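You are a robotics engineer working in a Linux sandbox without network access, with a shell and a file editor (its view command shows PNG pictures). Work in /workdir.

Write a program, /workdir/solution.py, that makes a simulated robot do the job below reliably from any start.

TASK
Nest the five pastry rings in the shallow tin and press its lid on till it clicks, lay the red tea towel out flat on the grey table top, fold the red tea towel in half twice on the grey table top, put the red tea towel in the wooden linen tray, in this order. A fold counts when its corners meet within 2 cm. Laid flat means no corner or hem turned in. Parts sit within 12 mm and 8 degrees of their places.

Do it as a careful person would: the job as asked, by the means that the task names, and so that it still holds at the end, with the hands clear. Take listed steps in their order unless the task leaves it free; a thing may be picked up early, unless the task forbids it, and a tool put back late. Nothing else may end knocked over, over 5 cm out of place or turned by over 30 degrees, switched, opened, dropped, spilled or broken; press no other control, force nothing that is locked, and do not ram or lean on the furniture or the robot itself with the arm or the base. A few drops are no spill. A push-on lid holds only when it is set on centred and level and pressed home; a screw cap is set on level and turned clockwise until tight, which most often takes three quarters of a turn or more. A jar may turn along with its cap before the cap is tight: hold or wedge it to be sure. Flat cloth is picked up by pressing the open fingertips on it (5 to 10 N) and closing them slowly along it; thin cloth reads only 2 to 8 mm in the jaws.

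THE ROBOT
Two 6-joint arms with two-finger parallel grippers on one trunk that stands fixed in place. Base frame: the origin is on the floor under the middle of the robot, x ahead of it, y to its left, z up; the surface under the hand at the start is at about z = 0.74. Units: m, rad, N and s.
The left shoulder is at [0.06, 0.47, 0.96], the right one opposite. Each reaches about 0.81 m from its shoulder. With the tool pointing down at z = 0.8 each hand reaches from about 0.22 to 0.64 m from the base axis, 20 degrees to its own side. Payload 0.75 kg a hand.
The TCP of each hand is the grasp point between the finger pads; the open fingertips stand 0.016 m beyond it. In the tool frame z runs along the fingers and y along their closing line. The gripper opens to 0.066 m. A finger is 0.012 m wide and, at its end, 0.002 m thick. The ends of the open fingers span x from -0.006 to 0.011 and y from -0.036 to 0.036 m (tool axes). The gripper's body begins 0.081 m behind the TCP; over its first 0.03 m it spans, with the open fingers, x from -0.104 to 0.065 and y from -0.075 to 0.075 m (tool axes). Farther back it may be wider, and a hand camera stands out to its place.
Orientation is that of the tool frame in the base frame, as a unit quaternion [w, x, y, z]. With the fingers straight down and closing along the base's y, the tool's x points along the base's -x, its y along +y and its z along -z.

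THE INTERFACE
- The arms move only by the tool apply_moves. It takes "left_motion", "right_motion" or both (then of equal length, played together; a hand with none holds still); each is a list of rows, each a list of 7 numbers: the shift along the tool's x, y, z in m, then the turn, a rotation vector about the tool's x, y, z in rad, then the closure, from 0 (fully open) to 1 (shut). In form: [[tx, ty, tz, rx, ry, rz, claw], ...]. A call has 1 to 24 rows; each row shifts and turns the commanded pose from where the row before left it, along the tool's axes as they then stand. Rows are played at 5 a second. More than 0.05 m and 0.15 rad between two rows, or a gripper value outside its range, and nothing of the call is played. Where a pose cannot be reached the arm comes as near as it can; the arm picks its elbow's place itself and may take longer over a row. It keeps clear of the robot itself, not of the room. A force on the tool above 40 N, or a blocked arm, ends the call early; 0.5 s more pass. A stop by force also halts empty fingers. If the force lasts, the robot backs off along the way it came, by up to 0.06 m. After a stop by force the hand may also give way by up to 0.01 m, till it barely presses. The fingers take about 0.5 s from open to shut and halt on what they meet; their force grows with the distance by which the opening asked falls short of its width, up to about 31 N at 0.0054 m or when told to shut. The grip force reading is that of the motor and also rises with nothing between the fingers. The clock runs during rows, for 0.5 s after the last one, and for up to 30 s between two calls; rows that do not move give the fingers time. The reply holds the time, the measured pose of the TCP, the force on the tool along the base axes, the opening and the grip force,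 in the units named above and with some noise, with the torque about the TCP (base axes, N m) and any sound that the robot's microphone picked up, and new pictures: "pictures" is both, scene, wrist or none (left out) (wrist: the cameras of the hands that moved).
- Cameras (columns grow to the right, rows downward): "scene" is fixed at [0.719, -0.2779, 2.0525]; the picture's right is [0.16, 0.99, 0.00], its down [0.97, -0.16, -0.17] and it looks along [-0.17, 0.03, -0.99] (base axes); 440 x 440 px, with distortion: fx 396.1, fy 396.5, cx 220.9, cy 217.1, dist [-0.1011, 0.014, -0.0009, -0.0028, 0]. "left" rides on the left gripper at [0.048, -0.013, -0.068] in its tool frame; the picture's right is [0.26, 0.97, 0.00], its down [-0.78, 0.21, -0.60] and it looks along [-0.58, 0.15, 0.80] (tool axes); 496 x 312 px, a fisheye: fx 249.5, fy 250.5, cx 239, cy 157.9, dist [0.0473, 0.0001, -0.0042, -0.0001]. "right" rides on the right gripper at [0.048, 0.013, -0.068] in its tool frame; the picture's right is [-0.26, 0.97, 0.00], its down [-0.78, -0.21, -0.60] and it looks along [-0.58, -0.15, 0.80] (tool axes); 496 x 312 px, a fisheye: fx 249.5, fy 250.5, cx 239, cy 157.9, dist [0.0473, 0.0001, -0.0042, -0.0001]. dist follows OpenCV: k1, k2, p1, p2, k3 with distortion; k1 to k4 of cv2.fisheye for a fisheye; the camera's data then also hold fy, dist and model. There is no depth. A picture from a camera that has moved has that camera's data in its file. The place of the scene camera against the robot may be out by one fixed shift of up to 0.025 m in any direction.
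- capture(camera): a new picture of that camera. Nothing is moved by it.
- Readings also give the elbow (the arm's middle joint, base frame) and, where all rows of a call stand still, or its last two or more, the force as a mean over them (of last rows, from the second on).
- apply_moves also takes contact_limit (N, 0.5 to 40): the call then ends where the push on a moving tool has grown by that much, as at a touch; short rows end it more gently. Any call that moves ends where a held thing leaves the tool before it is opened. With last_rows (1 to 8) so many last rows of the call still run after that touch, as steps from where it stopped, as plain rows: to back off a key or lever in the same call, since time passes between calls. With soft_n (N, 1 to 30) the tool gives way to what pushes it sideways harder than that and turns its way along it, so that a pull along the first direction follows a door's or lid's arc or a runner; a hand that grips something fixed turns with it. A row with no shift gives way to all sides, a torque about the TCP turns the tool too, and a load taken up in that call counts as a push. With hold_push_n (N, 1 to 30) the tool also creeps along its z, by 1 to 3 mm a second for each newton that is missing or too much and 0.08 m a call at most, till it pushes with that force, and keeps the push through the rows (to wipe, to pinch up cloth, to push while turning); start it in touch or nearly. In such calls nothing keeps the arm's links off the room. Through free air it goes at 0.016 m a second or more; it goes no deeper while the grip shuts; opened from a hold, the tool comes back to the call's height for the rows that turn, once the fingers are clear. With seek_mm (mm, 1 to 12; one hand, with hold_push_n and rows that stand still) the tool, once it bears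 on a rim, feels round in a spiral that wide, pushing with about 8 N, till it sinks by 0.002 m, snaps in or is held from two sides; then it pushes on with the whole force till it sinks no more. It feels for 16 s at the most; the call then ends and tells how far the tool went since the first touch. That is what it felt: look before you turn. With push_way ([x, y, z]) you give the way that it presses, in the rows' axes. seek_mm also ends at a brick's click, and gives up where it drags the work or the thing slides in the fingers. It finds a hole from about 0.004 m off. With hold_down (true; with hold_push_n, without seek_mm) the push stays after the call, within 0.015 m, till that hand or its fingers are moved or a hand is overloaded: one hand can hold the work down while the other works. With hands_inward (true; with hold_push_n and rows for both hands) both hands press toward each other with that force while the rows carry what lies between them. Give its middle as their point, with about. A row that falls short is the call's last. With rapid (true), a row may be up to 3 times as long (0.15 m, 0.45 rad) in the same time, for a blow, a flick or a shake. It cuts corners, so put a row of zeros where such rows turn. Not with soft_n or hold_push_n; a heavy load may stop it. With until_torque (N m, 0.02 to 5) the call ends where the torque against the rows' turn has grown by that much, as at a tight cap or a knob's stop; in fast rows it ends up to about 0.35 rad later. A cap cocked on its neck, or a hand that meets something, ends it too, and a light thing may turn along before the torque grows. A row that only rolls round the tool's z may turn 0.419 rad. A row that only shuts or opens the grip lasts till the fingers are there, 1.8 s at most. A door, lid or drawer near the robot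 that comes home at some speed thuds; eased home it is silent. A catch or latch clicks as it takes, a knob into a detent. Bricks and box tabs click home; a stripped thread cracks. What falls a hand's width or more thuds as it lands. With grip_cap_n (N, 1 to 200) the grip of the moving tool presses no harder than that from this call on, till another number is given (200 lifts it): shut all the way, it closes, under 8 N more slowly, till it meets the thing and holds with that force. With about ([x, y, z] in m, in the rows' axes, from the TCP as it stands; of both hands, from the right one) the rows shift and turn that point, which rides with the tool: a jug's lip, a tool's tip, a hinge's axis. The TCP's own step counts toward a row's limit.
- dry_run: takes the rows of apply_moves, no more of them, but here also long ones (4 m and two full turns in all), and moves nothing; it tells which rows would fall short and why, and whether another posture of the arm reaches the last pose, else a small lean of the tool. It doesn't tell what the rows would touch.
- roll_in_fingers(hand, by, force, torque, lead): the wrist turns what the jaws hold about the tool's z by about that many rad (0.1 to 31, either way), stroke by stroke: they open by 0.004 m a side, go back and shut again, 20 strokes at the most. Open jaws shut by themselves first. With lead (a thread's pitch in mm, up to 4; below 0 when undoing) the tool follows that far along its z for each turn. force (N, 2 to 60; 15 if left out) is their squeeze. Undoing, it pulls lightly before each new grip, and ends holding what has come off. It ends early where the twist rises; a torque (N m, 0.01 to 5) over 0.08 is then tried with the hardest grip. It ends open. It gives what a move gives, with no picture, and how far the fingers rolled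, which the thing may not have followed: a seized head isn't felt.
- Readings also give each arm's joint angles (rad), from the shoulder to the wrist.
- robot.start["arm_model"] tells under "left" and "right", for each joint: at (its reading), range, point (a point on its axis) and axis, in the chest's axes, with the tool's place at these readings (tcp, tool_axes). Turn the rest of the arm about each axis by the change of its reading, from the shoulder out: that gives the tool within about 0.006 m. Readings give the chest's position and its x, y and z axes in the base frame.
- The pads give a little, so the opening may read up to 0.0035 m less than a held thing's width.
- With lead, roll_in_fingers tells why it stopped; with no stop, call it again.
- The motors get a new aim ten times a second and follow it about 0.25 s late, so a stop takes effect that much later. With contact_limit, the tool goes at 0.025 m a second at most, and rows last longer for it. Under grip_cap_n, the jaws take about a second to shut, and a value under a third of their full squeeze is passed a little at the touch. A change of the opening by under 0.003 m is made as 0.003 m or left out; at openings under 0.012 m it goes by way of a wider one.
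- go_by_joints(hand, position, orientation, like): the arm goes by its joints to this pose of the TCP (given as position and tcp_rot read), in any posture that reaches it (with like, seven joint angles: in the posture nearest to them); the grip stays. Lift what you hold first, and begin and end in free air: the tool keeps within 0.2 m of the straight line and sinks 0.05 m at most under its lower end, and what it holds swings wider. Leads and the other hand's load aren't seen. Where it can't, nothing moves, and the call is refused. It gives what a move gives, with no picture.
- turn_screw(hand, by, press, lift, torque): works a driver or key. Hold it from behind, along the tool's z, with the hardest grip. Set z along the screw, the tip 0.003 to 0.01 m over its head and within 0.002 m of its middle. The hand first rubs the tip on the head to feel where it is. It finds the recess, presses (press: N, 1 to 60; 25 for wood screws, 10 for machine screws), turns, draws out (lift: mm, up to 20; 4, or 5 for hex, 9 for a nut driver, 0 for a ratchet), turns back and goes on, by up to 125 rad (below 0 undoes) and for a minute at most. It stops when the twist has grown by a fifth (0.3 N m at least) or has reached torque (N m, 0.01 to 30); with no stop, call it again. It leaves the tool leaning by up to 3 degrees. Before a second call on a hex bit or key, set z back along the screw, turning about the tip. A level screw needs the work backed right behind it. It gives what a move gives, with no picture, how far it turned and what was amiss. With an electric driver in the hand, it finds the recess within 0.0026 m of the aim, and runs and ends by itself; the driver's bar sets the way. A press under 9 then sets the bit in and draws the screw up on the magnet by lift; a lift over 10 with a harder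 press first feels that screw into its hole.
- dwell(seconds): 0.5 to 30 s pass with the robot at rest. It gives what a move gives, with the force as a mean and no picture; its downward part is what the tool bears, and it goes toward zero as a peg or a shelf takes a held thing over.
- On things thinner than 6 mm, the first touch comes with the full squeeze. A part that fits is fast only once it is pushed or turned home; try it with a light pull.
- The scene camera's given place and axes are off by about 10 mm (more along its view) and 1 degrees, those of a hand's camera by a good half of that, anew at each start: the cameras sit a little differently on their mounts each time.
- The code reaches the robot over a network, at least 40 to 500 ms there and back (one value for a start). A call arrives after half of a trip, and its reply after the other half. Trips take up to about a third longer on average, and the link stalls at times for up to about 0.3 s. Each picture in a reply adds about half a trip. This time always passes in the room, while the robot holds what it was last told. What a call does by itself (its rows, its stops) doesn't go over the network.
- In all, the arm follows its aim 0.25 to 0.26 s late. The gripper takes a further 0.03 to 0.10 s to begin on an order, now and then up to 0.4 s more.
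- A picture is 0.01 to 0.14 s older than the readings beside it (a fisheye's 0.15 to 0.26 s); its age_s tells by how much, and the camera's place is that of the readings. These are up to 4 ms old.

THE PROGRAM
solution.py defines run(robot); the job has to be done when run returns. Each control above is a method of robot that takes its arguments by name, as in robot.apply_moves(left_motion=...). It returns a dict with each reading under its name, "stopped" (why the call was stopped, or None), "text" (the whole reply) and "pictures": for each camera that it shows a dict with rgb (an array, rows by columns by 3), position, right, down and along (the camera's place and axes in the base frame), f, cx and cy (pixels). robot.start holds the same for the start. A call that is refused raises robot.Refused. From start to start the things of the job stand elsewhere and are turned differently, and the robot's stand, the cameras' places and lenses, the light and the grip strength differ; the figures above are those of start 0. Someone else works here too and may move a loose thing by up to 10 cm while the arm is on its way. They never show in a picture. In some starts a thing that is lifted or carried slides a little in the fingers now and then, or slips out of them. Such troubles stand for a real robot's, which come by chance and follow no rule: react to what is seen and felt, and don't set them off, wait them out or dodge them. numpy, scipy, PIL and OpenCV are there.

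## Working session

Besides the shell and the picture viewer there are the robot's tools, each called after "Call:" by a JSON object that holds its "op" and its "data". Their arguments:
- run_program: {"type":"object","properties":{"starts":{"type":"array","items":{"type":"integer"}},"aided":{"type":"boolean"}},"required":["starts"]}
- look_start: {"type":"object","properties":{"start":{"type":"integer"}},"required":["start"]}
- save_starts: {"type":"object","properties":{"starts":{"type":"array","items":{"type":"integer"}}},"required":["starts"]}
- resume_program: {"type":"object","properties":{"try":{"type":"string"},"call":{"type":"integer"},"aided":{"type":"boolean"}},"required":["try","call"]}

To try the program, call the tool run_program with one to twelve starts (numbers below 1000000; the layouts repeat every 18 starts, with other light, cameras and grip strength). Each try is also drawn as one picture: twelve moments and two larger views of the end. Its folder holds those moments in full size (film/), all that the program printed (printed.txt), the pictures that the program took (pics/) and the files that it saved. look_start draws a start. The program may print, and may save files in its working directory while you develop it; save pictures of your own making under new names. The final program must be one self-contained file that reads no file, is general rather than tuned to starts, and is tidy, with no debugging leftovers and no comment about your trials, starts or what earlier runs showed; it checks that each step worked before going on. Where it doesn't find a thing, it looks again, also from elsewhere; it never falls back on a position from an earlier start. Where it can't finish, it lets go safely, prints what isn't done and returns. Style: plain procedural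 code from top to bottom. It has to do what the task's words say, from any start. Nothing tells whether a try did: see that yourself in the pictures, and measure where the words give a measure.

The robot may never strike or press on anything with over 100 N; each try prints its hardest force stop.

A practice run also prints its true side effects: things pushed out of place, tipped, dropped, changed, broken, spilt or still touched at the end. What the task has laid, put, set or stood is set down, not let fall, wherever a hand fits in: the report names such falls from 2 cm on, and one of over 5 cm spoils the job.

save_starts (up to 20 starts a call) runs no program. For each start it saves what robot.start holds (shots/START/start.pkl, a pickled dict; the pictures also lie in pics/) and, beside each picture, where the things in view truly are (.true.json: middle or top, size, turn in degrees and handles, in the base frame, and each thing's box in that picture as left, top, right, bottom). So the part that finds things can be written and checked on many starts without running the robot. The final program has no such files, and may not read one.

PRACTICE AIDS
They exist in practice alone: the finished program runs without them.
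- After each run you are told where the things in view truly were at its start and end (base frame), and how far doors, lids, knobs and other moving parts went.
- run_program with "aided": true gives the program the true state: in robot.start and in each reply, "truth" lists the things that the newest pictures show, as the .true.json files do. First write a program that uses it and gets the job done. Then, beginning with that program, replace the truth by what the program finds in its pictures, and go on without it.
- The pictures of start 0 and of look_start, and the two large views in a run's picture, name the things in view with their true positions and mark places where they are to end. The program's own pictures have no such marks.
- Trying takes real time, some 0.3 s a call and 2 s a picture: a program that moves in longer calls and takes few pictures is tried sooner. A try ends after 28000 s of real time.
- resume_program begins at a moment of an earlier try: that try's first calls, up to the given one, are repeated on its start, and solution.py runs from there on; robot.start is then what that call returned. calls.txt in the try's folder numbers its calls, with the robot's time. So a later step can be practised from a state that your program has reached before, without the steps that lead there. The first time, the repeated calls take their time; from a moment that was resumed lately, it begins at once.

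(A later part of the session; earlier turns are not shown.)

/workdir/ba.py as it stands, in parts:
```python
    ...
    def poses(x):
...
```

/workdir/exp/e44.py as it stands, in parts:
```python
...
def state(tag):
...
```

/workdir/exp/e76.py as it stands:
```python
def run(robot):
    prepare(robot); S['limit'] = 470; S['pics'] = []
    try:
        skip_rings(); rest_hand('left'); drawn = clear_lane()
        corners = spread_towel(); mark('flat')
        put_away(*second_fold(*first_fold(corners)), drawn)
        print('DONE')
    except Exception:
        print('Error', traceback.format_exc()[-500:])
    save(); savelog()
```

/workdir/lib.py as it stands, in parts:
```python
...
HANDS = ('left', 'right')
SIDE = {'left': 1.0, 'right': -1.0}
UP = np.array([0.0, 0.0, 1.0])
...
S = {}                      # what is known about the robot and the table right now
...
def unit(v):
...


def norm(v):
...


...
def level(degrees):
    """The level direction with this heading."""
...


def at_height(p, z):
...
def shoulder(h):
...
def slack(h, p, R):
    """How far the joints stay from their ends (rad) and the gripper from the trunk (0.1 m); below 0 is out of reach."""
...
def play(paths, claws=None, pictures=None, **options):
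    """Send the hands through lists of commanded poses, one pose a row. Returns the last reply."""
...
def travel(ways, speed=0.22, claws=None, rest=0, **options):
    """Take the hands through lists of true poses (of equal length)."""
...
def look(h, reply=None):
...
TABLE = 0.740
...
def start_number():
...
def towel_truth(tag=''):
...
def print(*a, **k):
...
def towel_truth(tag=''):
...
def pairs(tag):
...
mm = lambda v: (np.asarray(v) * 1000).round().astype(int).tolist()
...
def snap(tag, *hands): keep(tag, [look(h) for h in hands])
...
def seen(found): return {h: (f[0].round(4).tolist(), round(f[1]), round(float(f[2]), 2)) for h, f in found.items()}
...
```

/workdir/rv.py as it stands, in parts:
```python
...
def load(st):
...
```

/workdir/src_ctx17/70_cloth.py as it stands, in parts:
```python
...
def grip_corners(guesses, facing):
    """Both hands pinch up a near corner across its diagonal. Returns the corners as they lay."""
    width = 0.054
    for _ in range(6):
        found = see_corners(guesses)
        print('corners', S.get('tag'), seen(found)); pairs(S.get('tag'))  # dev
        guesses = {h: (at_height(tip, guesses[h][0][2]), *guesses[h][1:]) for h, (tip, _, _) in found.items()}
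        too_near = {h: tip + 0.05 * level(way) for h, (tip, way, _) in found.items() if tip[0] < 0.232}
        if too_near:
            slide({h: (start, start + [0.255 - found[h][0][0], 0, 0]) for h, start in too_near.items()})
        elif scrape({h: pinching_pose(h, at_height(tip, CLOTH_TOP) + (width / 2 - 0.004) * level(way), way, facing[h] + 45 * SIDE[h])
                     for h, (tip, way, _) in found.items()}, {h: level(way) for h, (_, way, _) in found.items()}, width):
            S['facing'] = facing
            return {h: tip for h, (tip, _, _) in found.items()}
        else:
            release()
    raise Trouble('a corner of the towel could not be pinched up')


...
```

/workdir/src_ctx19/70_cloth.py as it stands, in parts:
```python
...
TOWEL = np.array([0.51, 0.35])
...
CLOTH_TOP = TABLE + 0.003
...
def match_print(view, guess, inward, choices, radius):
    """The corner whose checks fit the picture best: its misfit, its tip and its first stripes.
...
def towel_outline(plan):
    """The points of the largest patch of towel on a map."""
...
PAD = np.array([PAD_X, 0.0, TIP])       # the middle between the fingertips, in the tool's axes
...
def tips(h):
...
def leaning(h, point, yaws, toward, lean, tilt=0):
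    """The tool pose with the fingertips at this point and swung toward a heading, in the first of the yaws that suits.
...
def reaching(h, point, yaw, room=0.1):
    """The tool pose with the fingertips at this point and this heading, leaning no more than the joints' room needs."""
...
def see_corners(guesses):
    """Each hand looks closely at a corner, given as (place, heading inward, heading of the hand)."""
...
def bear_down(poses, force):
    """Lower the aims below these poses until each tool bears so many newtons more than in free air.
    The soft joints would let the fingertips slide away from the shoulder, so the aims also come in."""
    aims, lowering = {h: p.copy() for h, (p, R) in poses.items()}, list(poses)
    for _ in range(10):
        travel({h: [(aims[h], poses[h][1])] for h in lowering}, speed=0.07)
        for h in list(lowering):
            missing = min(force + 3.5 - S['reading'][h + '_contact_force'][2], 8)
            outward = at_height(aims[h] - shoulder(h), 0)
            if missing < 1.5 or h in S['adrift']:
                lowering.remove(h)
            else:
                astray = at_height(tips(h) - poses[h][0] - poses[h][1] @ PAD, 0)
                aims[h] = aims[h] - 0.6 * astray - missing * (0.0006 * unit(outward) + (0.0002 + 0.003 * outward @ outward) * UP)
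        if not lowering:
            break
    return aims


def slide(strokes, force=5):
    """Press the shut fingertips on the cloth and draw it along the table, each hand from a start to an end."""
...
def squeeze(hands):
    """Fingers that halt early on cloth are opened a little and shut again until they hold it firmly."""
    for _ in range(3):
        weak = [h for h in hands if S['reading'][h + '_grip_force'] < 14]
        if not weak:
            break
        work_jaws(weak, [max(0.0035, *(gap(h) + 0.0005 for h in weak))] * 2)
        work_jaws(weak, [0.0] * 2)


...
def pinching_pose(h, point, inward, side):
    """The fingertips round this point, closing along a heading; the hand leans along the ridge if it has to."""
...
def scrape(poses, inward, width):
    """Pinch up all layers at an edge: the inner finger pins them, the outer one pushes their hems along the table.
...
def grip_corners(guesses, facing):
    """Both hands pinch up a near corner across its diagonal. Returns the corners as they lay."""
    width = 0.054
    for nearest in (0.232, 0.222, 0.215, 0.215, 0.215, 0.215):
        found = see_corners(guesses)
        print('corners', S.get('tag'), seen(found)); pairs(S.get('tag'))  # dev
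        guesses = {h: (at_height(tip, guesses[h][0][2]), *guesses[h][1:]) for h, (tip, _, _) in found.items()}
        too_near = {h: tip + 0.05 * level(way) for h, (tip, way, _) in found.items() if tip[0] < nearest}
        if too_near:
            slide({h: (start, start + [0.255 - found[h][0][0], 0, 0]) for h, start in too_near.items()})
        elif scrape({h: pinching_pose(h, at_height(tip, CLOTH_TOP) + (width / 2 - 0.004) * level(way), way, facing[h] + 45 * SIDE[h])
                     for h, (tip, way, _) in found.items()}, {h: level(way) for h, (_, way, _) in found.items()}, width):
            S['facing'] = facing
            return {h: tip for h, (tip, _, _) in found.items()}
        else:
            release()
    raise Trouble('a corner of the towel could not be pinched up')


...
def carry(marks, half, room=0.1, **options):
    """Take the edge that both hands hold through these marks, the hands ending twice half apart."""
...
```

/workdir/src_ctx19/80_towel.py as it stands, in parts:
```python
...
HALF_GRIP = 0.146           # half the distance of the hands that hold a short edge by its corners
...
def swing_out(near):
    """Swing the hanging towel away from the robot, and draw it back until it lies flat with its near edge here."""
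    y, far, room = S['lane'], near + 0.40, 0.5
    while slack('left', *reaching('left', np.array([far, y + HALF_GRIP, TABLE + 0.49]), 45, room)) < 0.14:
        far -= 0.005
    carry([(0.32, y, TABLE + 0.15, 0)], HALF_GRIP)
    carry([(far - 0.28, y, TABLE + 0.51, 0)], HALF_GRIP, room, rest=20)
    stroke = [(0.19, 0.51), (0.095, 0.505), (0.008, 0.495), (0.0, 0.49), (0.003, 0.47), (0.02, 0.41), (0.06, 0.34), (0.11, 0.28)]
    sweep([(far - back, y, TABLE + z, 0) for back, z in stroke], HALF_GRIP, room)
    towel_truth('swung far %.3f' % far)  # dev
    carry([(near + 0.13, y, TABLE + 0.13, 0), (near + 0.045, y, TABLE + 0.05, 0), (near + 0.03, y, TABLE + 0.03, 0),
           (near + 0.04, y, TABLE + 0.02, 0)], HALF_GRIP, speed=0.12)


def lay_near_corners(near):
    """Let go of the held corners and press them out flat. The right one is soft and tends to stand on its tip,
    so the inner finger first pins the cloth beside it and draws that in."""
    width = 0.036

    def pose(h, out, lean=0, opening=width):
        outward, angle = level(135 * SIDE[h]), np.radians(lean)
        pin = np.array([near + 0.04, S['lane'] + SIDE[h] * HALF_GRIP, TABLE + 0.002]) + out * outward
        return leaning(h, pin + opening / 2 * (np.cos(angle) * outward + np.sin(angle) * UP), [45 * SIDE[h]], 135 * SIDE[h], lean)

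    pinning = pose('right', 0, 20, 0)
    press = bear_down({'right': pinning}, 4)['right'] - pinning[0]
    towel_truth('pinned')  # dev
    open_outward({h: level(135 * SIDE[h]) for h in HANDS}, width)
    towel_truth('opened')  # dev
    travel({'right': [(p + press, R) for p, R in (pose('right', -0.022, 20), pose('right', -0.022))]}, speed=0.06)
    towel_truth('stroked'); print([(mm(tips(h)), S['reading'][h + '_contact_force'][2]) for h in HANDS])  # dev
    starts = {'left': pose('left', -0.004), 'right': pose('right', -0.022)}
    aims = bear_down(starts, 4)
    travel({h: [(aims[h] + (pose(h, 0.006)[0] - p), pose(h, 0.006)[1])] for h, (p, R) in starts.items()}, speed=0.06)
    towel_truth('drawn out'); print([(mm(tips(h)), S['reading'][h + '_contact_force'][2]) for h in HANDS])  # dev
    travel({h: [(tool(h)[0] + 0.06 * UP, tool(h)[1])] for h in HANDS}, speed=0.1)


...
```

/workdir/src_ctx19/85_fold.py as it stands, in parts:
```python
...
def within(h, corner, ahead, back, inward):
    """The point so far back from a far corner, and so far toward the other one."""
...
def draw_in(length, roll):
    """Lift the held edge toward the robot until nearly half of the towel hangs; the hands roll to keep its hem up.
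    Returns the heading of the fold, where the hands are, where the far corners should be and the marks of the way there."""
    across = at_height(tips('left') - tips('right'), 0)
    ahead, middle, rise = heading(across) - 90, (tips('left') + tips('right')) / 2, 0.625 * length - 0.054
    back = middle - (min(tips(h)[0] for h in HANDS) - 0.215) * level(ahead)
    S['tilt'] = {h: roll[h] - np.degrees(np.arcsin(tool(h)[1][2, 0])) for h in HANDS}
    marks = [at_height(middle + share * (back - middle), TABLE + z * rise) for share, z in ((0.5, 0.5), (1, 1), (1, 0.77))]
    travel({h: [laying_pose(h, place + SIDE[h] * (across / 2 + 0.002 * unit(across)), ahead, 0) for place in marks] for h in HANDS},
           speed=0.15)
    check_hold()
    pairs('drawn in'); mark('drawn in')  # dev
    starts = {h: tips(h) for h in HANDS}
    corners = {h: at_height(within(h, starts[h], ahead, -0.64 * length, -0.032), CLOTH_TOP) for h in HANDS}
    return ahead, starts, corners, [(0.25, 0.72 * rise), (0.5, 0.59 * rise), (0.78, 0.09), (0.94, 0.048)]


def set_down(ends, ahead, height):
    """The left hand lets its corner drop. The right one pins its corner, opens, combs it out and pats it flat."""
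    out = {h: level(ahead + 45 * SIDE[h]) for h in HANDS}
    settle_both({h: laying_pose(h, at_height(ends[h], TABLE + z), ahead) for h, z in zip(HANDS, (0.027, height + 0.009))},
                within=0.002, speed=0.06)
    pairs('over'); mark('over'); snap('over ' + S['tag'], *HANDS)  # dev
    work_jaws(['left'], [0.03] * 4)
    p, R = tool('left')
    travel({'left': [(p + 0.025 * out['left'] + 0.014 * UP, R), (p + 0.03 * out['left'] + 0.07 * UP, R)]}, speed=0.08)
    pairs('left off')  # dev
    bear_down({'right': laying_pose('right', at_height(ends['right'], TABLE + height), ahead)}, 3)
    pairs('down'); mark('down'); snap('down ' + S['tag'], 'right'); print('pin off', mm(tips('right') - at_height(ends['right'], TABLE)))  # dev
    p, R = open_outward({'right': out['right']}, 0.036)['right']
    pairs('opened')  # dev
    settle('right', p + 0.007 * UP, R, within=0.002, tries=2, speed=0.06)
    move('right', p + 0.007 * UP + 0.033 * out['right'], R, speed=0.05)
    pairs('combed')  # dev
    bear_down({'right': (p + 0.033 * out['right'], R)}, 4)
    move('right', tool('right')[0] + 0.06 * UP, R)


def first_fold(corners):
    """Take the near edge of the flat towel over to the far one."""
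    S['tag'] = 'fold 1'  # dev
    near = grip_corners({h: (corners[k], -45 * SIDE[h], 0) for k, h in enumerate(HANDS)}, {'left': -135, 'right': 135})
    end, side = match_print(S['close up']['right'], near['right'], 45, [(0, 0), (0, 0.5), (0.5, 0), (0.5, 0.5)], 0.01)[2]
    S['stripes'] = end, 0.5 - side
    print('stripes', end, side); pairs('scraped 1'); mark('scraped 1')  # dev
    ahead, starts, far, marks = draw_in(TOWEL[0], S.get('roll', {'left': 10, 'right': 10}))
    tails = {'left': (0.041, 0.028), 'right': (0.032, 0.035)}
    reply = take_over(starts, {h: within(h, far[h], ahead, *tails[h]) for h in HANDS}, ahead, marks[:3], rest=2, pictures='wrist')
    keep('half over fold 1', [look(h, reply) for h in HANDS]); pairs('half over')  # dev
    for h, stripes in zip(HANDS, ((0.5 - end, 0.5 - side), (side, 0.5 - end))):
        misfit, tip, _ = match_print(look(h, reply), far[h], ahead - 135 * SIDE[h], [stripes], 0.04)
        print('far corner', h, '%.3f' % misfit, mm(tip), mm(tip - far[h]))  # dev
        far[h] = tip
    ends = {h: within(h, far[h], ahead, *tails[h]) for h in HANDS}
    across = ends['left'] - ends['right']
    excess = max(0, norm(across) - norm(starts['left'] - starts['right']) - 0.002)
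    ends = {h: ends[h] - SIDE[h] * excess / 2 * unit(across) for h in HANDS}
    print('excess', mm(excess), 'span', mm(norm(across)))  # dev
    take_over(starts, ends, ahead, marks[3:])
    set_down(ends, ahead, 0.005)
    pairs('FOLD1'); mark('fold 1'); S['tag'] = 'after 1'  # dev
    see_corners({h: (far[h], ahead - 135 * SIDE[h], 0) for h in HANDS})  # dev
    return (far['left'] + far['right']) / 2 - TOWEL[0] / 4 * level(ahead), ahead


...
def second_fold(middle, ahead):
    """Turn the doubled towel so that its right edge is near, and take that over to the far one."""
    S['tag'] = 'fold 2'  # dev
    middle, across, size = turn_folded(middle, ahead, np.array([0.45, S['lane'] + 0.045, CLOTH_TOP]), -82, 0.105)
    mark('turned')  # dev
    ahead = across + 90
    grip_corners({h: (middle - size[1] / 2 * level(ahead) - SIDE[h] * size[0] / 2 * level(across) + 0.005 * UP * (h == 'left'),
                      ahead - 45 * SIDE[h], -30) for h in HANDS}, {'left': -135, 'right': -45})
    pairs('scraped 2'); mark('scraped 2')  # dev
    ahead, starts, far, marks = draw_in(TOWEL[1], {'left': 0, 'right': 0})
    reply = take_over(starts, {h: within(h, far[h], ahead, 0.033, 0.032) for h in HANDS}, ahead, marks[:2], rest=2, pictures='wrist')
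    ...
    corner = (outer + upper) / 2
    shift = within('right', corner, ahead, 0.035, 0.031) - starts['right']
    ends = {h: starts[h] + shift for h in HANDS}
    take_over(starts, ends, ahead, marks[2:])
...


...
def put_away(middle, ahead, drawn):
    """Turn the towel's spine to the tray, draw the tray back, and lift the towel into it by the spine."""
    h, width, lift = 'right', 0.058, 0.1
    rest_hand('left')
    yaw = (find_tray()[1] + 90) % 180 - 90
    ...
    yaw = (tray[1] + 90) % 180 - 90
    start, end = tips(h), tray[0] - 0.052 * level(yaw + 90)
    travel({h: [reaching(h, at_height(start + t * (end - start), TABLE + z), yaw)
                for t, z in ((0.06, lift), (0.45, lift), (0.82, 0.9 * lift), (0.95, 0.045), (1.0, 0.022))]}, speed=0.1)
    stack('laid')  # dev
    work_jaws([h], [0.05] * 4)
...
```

```bash
cd /workdir; python3 - <<'E'
import re
def sub(f,a,b):
    s=open(f).read(); assert s.count(a)==1,(f,a,s.count(a)); open(f,'w').write(s.replace(a,b))
f='src/70_cloth.py'
sub(f,"""            outward = at_height(aims[h] - shoulder(h), 0)
            if missing < 1.5 or h in S['adrift']:
                lowering.remove(h)
            else:
                astray = at_height(tips(h) - poses[h][0] - poses[h][1] @ PAD, 0)
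                aims[h] = aims[h] - 0.6 * astray - missing * (0.0006 * unit(outward) + (0.0002 + 0.003 * outward @ outward) * UP)
""","""            outward = at_height(aims[h] - shoulder(h), 0)
            step = -missing * (0.0006 * unit(outward) + (0.0002 + 0.003 * outward @ outward) * UP)
            if missing >= 1.5 and h not in S['adrift']:
                aims[h] = aims[h] + step - 0.6 * at_height(tips(h) - poses[h][0] - poses[h][1] @ PAD, 0)
                continue
            lowering.remove(h)
            if missing < -7:
                print('backing off', h, missing)  # dev
                aims[h] = aims[h] + step / 2
                play({h: [(S['command'][h][0] + step / 2, S['command'][h][1])]})
""")
sub(f,"""        found = see_corners(guesses)
        print('corners', S.get('tag'), seen(found)); pairs(S.get('tag'))  # dev
        guesses = {h: (at_height(tip, guesses[h][0][2]), *guesses[h][1:]) for h, (tip, _, _) in found.items()}
        too_near = {h: tip + 0.05 * level(way) for h, (tip, way, _) in found.items() if tip[0] < nearest}
        if too_near:
            slide({h: (start, start + [0.255 - found[h][0][0], 0, 0]) for h, start in too_near.items()})
        elif scrape({h: pinching_pose(h, at_height(tip, CLOTH_TOP) + (width / 2 - 0.004) * level(way), way, facing[h] + 45 * SIDE[h])
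                     for h, (tip, way, _) in found.items()}, {h: level(way) for h, (_, way, _) in found.items()}, width):
            S['facing'] = facing
            return {h: tip for h, (tip, _, _) in found.items()}
""","""        found = see_corners(guesses)
        print('corners', S.get('tag'), seen(found)); pairs(S.get('tag'))  # dev
        corners = {h: at_height(found[h][0], CLOTH_TOP) for h in HANDS}
        ways = {h: np.clip(found[h][1], guesses[h][1] - 20, guesses[h][1] + 20) for h in HANDS}
        guesses = {h: (at_height(corners[h], guesses[h][0][2]), *guesses[h][1:]) for h in HANDS}
        too_near = {h: corners[h] + 0.05 * level(ways[h]) for h in HANDS if corners[h][0] < nearest}
        if too_near:
            slide({h: (start, start + [0.255 - corners[h][0], 0, 0]) for h, start in too_near.items()})
        elif scrape({h: pinching_pose(h, corners[h] + (width / 2 - 0.004) * level(ways[h]), ways[h], facing[h] + 45 * SIDE[h])
                     for h in HANDS}, {h: level(ways[h]) for h in HANDS}, width):
            S['facing'] = facing
            return corners
""")
f='src/80_towel.py'
sub(f,"TABLE + 0.49]), 45, room)) < 0.14","TABLE + 0.535]), 45, room)) < 0.14")
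sub(f,"carry([(far - 0.28, y, TABLE + 0.51, 0)], HALF_GRIP, room, rest=20)","carry([(far - 0.28, y, TABLE + 0.555, 0)], HALF_GRIP, room, rest=12)")
sub(f,"[(0.19, 0.51), (0.095, 0.505), (0.008, 0.495), (0.0, 0.49), (0.003, 0.47), (0.02, 0.41), (0.06, 0.34), (0.11, 0.28)]","[(0.19, 0.555), (0.095, 0.55), (0.008, 0.54), (0.0, 0.535), (0.0, 0.495), (0.015, 0.41), (0.055, 0.34), (0.11, 0.28)]")
sub(f,"""    carry([(near + 0.13, y, TABLE + 0.13, 0), (near + 0.045, y, TABLE + 0.05, 0), (near + 0.03, y, TABLE + 0.03, 0),
           (near + 0.04, y, TABLE + 0.02, 0)], HALF_GRIP, speed=0.12)""","""    carry([(near + 0.135, y, TABLE + 0.13, 0), (near + 0.05, y, TABLE + 0.05, 0), (near + 0.036, y, TABLE + 0.03, 0),
           (near + 0.046, y, TABLE + 0.02, 0)], HALF_GRIP, speed=0.12)""")
sub(f,"pin = np.array([near + 0.04,","pin = np.array([near + 0.046,")
sub(f,"    towel_truth('pinned')  # dev\n","")
sub(f,"    towel_truth('opened')  # dev\n","")
sub(f,"    towel_truth('stroked'); print([(mm(tips(h)), S['reading'][h + '_contact_force'][2]) for h in HANDS])  # dev\n","")
sub(f,"    towel_truth('drawn out'); print([(mm(tips(h)), S['reading'][h + '_contact_force'][2]) for h in HANDS])  # dev\n","")
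sub(f,"    towel_truth('swung far %.3f' % far)  # dev\n","")
sub(f,"""    for _ in range(3):
        outline = towel_outline(plan)""","""    for _ in range(6):
        outline = towel_outline(plan)""")
f='src/85_fold.py'
sub(f,"draw_in(TOWEL[0], S.get('roll', {'left': 10, 'right': 10}))","draw_in(TOWEL[0], 6)")
sub(f,"draw_in(TOWEL[1], {'left': 0, 'right': 0})","draw_in(TOWEL[1], 0)")
sub(f,"{h: roll[h] - np.degrees","{h: roll - np.degrees")
sub(f,"{'left': (0.041, 0.028), 'right': (0.032, 0.035)}","{'left': (0.047, 0.028), 'right': (0.039, 0.035)}")
sub(f,"""    for h, stripes in zip(HANDS, ((0.5 - end, 0.5 - side), (side, 0.5 - end))):
        misfit, tip, _ = match_print(look(h, reply), far[h], ahead - 135 * SIDE[h], [stripes], 0.04)
        print('far corner', h, '%.3f' % misfit, mm(tip), mm(tip - far[h]))  # dev
        far[h] = tip
""","""    fits = {h: match_print(look(h, reply), far[h], ahead - 135 * SIDE[h], [stripes], 0.04)
            for h, stripes in zip(HANDS, ((0.5 - end, 0.5 - side), (side, 0.5 - end)))}
    print('far corners', [('%.3f' % fits[h][0], mm(fits[h][1]), mm(fits[h][1] - far[h])) for h in HANDS])  # dev
    surer = min(HANDS, key=lambda h: fits[h][0])
    if abs(norm(fits['left'][1] - fits['right'][1]) - TOWEL[1]) < 0.025:
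        far = {h: fits[h][1] for h in HANDS}
    else:
        far = {h: far[h] + fits[surer][1] - far[surer] for h in HANDS}
""")
sub(f,"shift = within('right', corner, ahead, 0.035, 0.031)","shift = within('right', corner, ahead, 0.029, 0.031)")
sub(f,"h, width, lift = 'right', 0.058, 0.1\n","h, width, lift = 'right', 0.058, (0.1, 0.075)[start_number() % 2]\n")
sub(f,"tray[0] - 0.052 * level(yaw + 90)","tray[0] - 0.066 * level(yaw + 90)")
sub(f,"""    travel({h: [reaching(h, at_height(start + t * (end - start), TABLE + z), yaw)
                for t, z in ((0.06, lift), (0.45, lift), (0.82, 0.9 * lift), (0.95, 0.045), (1.0, 0.022))]}, speed=0.1)
""","""    travel({h: [leaning(h, at_height(start + t * (end - start), TABLE + z), [yaw], yaw - 90, lean)
                for t, z, lean in ((0.08, 0.06, 10), (0.3, lift, 40), (0.55, lift, 50), (0.85, 0.9 * lift, 50), (0.96, 0.05, 25),
                                   (1.0, 0.022, 5))]}, speed=0.1)
""")
sub(f,"    pairs('left off')  # dev\n","")
sub(f,"    pairs('opened')  # dev\n","")
sub(f,"    pairs('combed')  # dev\n","")
sub(f,"; snap('over ' + S['tag'], *HANDS)","")
sub(f,"; snap('down ' + S['tag'], 'right')","")
E
sed -i "s/S\['limit'\] = 470/S['limit'] = 490/" exp/e76.py; ./build.sh exp/e76.py
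cat > t142.py <<'E'
import pickle
from lib import *
S.update(pickle.load(open('runs/120_start41/state.pkl','rb')))
h='right'
for start,tray,yaw in (((0.415,-0.08),(0.45,-0.36),10),((0.415,-0.06),(0.48,-0.45),-20),((0.41,-0.18),(0.40,-0.49),-10),((0.415,-0.06),(0.52,-0.42),24)):
    start=at_height(start,0.76); end=at_height(tray,0.76)-0.066*level(yaw+90); o=[]
    for t,z,lean in ((0.08, 0.06, 10), (0.3, .1, 40), (0.55, .1, 50), (0.85, 0.09, 50), (0.96, 0.05, 25),(1.0, 0.022, 5)):
        try:
            p,R=leaning(h, at_height(start + t * (end - start), TABLE + z), [yaw], yaw - 90, lean); o.append((round(slack(h,p,R),2),R[:,2].round(2).tolist()))
        except Trouble: o.append('X')
    print(o)
E
python3 t142.py
```

```text
[(np.float64(0.39), [0.03, -0.17, -0.98]), (np.float64(0.33), [0.11, -0.63, -0.77]), (np.float64(0.43), [0.13, -0.75, -0.64]), (np.float64(0.56), [0.13, -0.75, -0.64]), (np.float64(0.69), [0.07, -0.42, -0.91]), (np.float64(0.53), [0.02, -0.09, -1.0])]
[(np.float64(0.32), [-0.06, -0.16, -0.98]), (np.float64(0.14), [-0.22, -0.6, -0.77]), (np.float64(0.26), [-0.26, -0.72, -0.64]), (np.float64(0.47), [-0.26, -0.72, -0.64]), (np.float64(0.64), [-0.14, -0.4, -0.91]), (np.float64(0.56), [-0.03, -0.08, -1.0])]
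[(np.float64(0.62), [-0.03, -0.17, -0.98]), (np.float64(0.54), [-0.11, -0.63, -0.77]), (np.float64(0.59), [-0.13, -0.75, -0.64]), (np.float64(0.71), [-0.13, -0.75, -0.64]), (np.float64(0.63), [-0.07, -0.42, -0.91]), (np.float64(0.4), [-0.02, -0.09, -1.0])]
[(np.float64(0.36), [0.07, -0.16, -0.98]), (np.float64(0.38), [0.26, -0.59, -0.77]), (np.float64(0.48), [0.31, -0.7, -0.64]), (np.float64(0.56), [0.31, -0.7, -0.64]), (np.float64(0.59), [0.17, -0.39, -0.91]), (np.float64(0.5), [0.04, -0.08, -1.0])]
```

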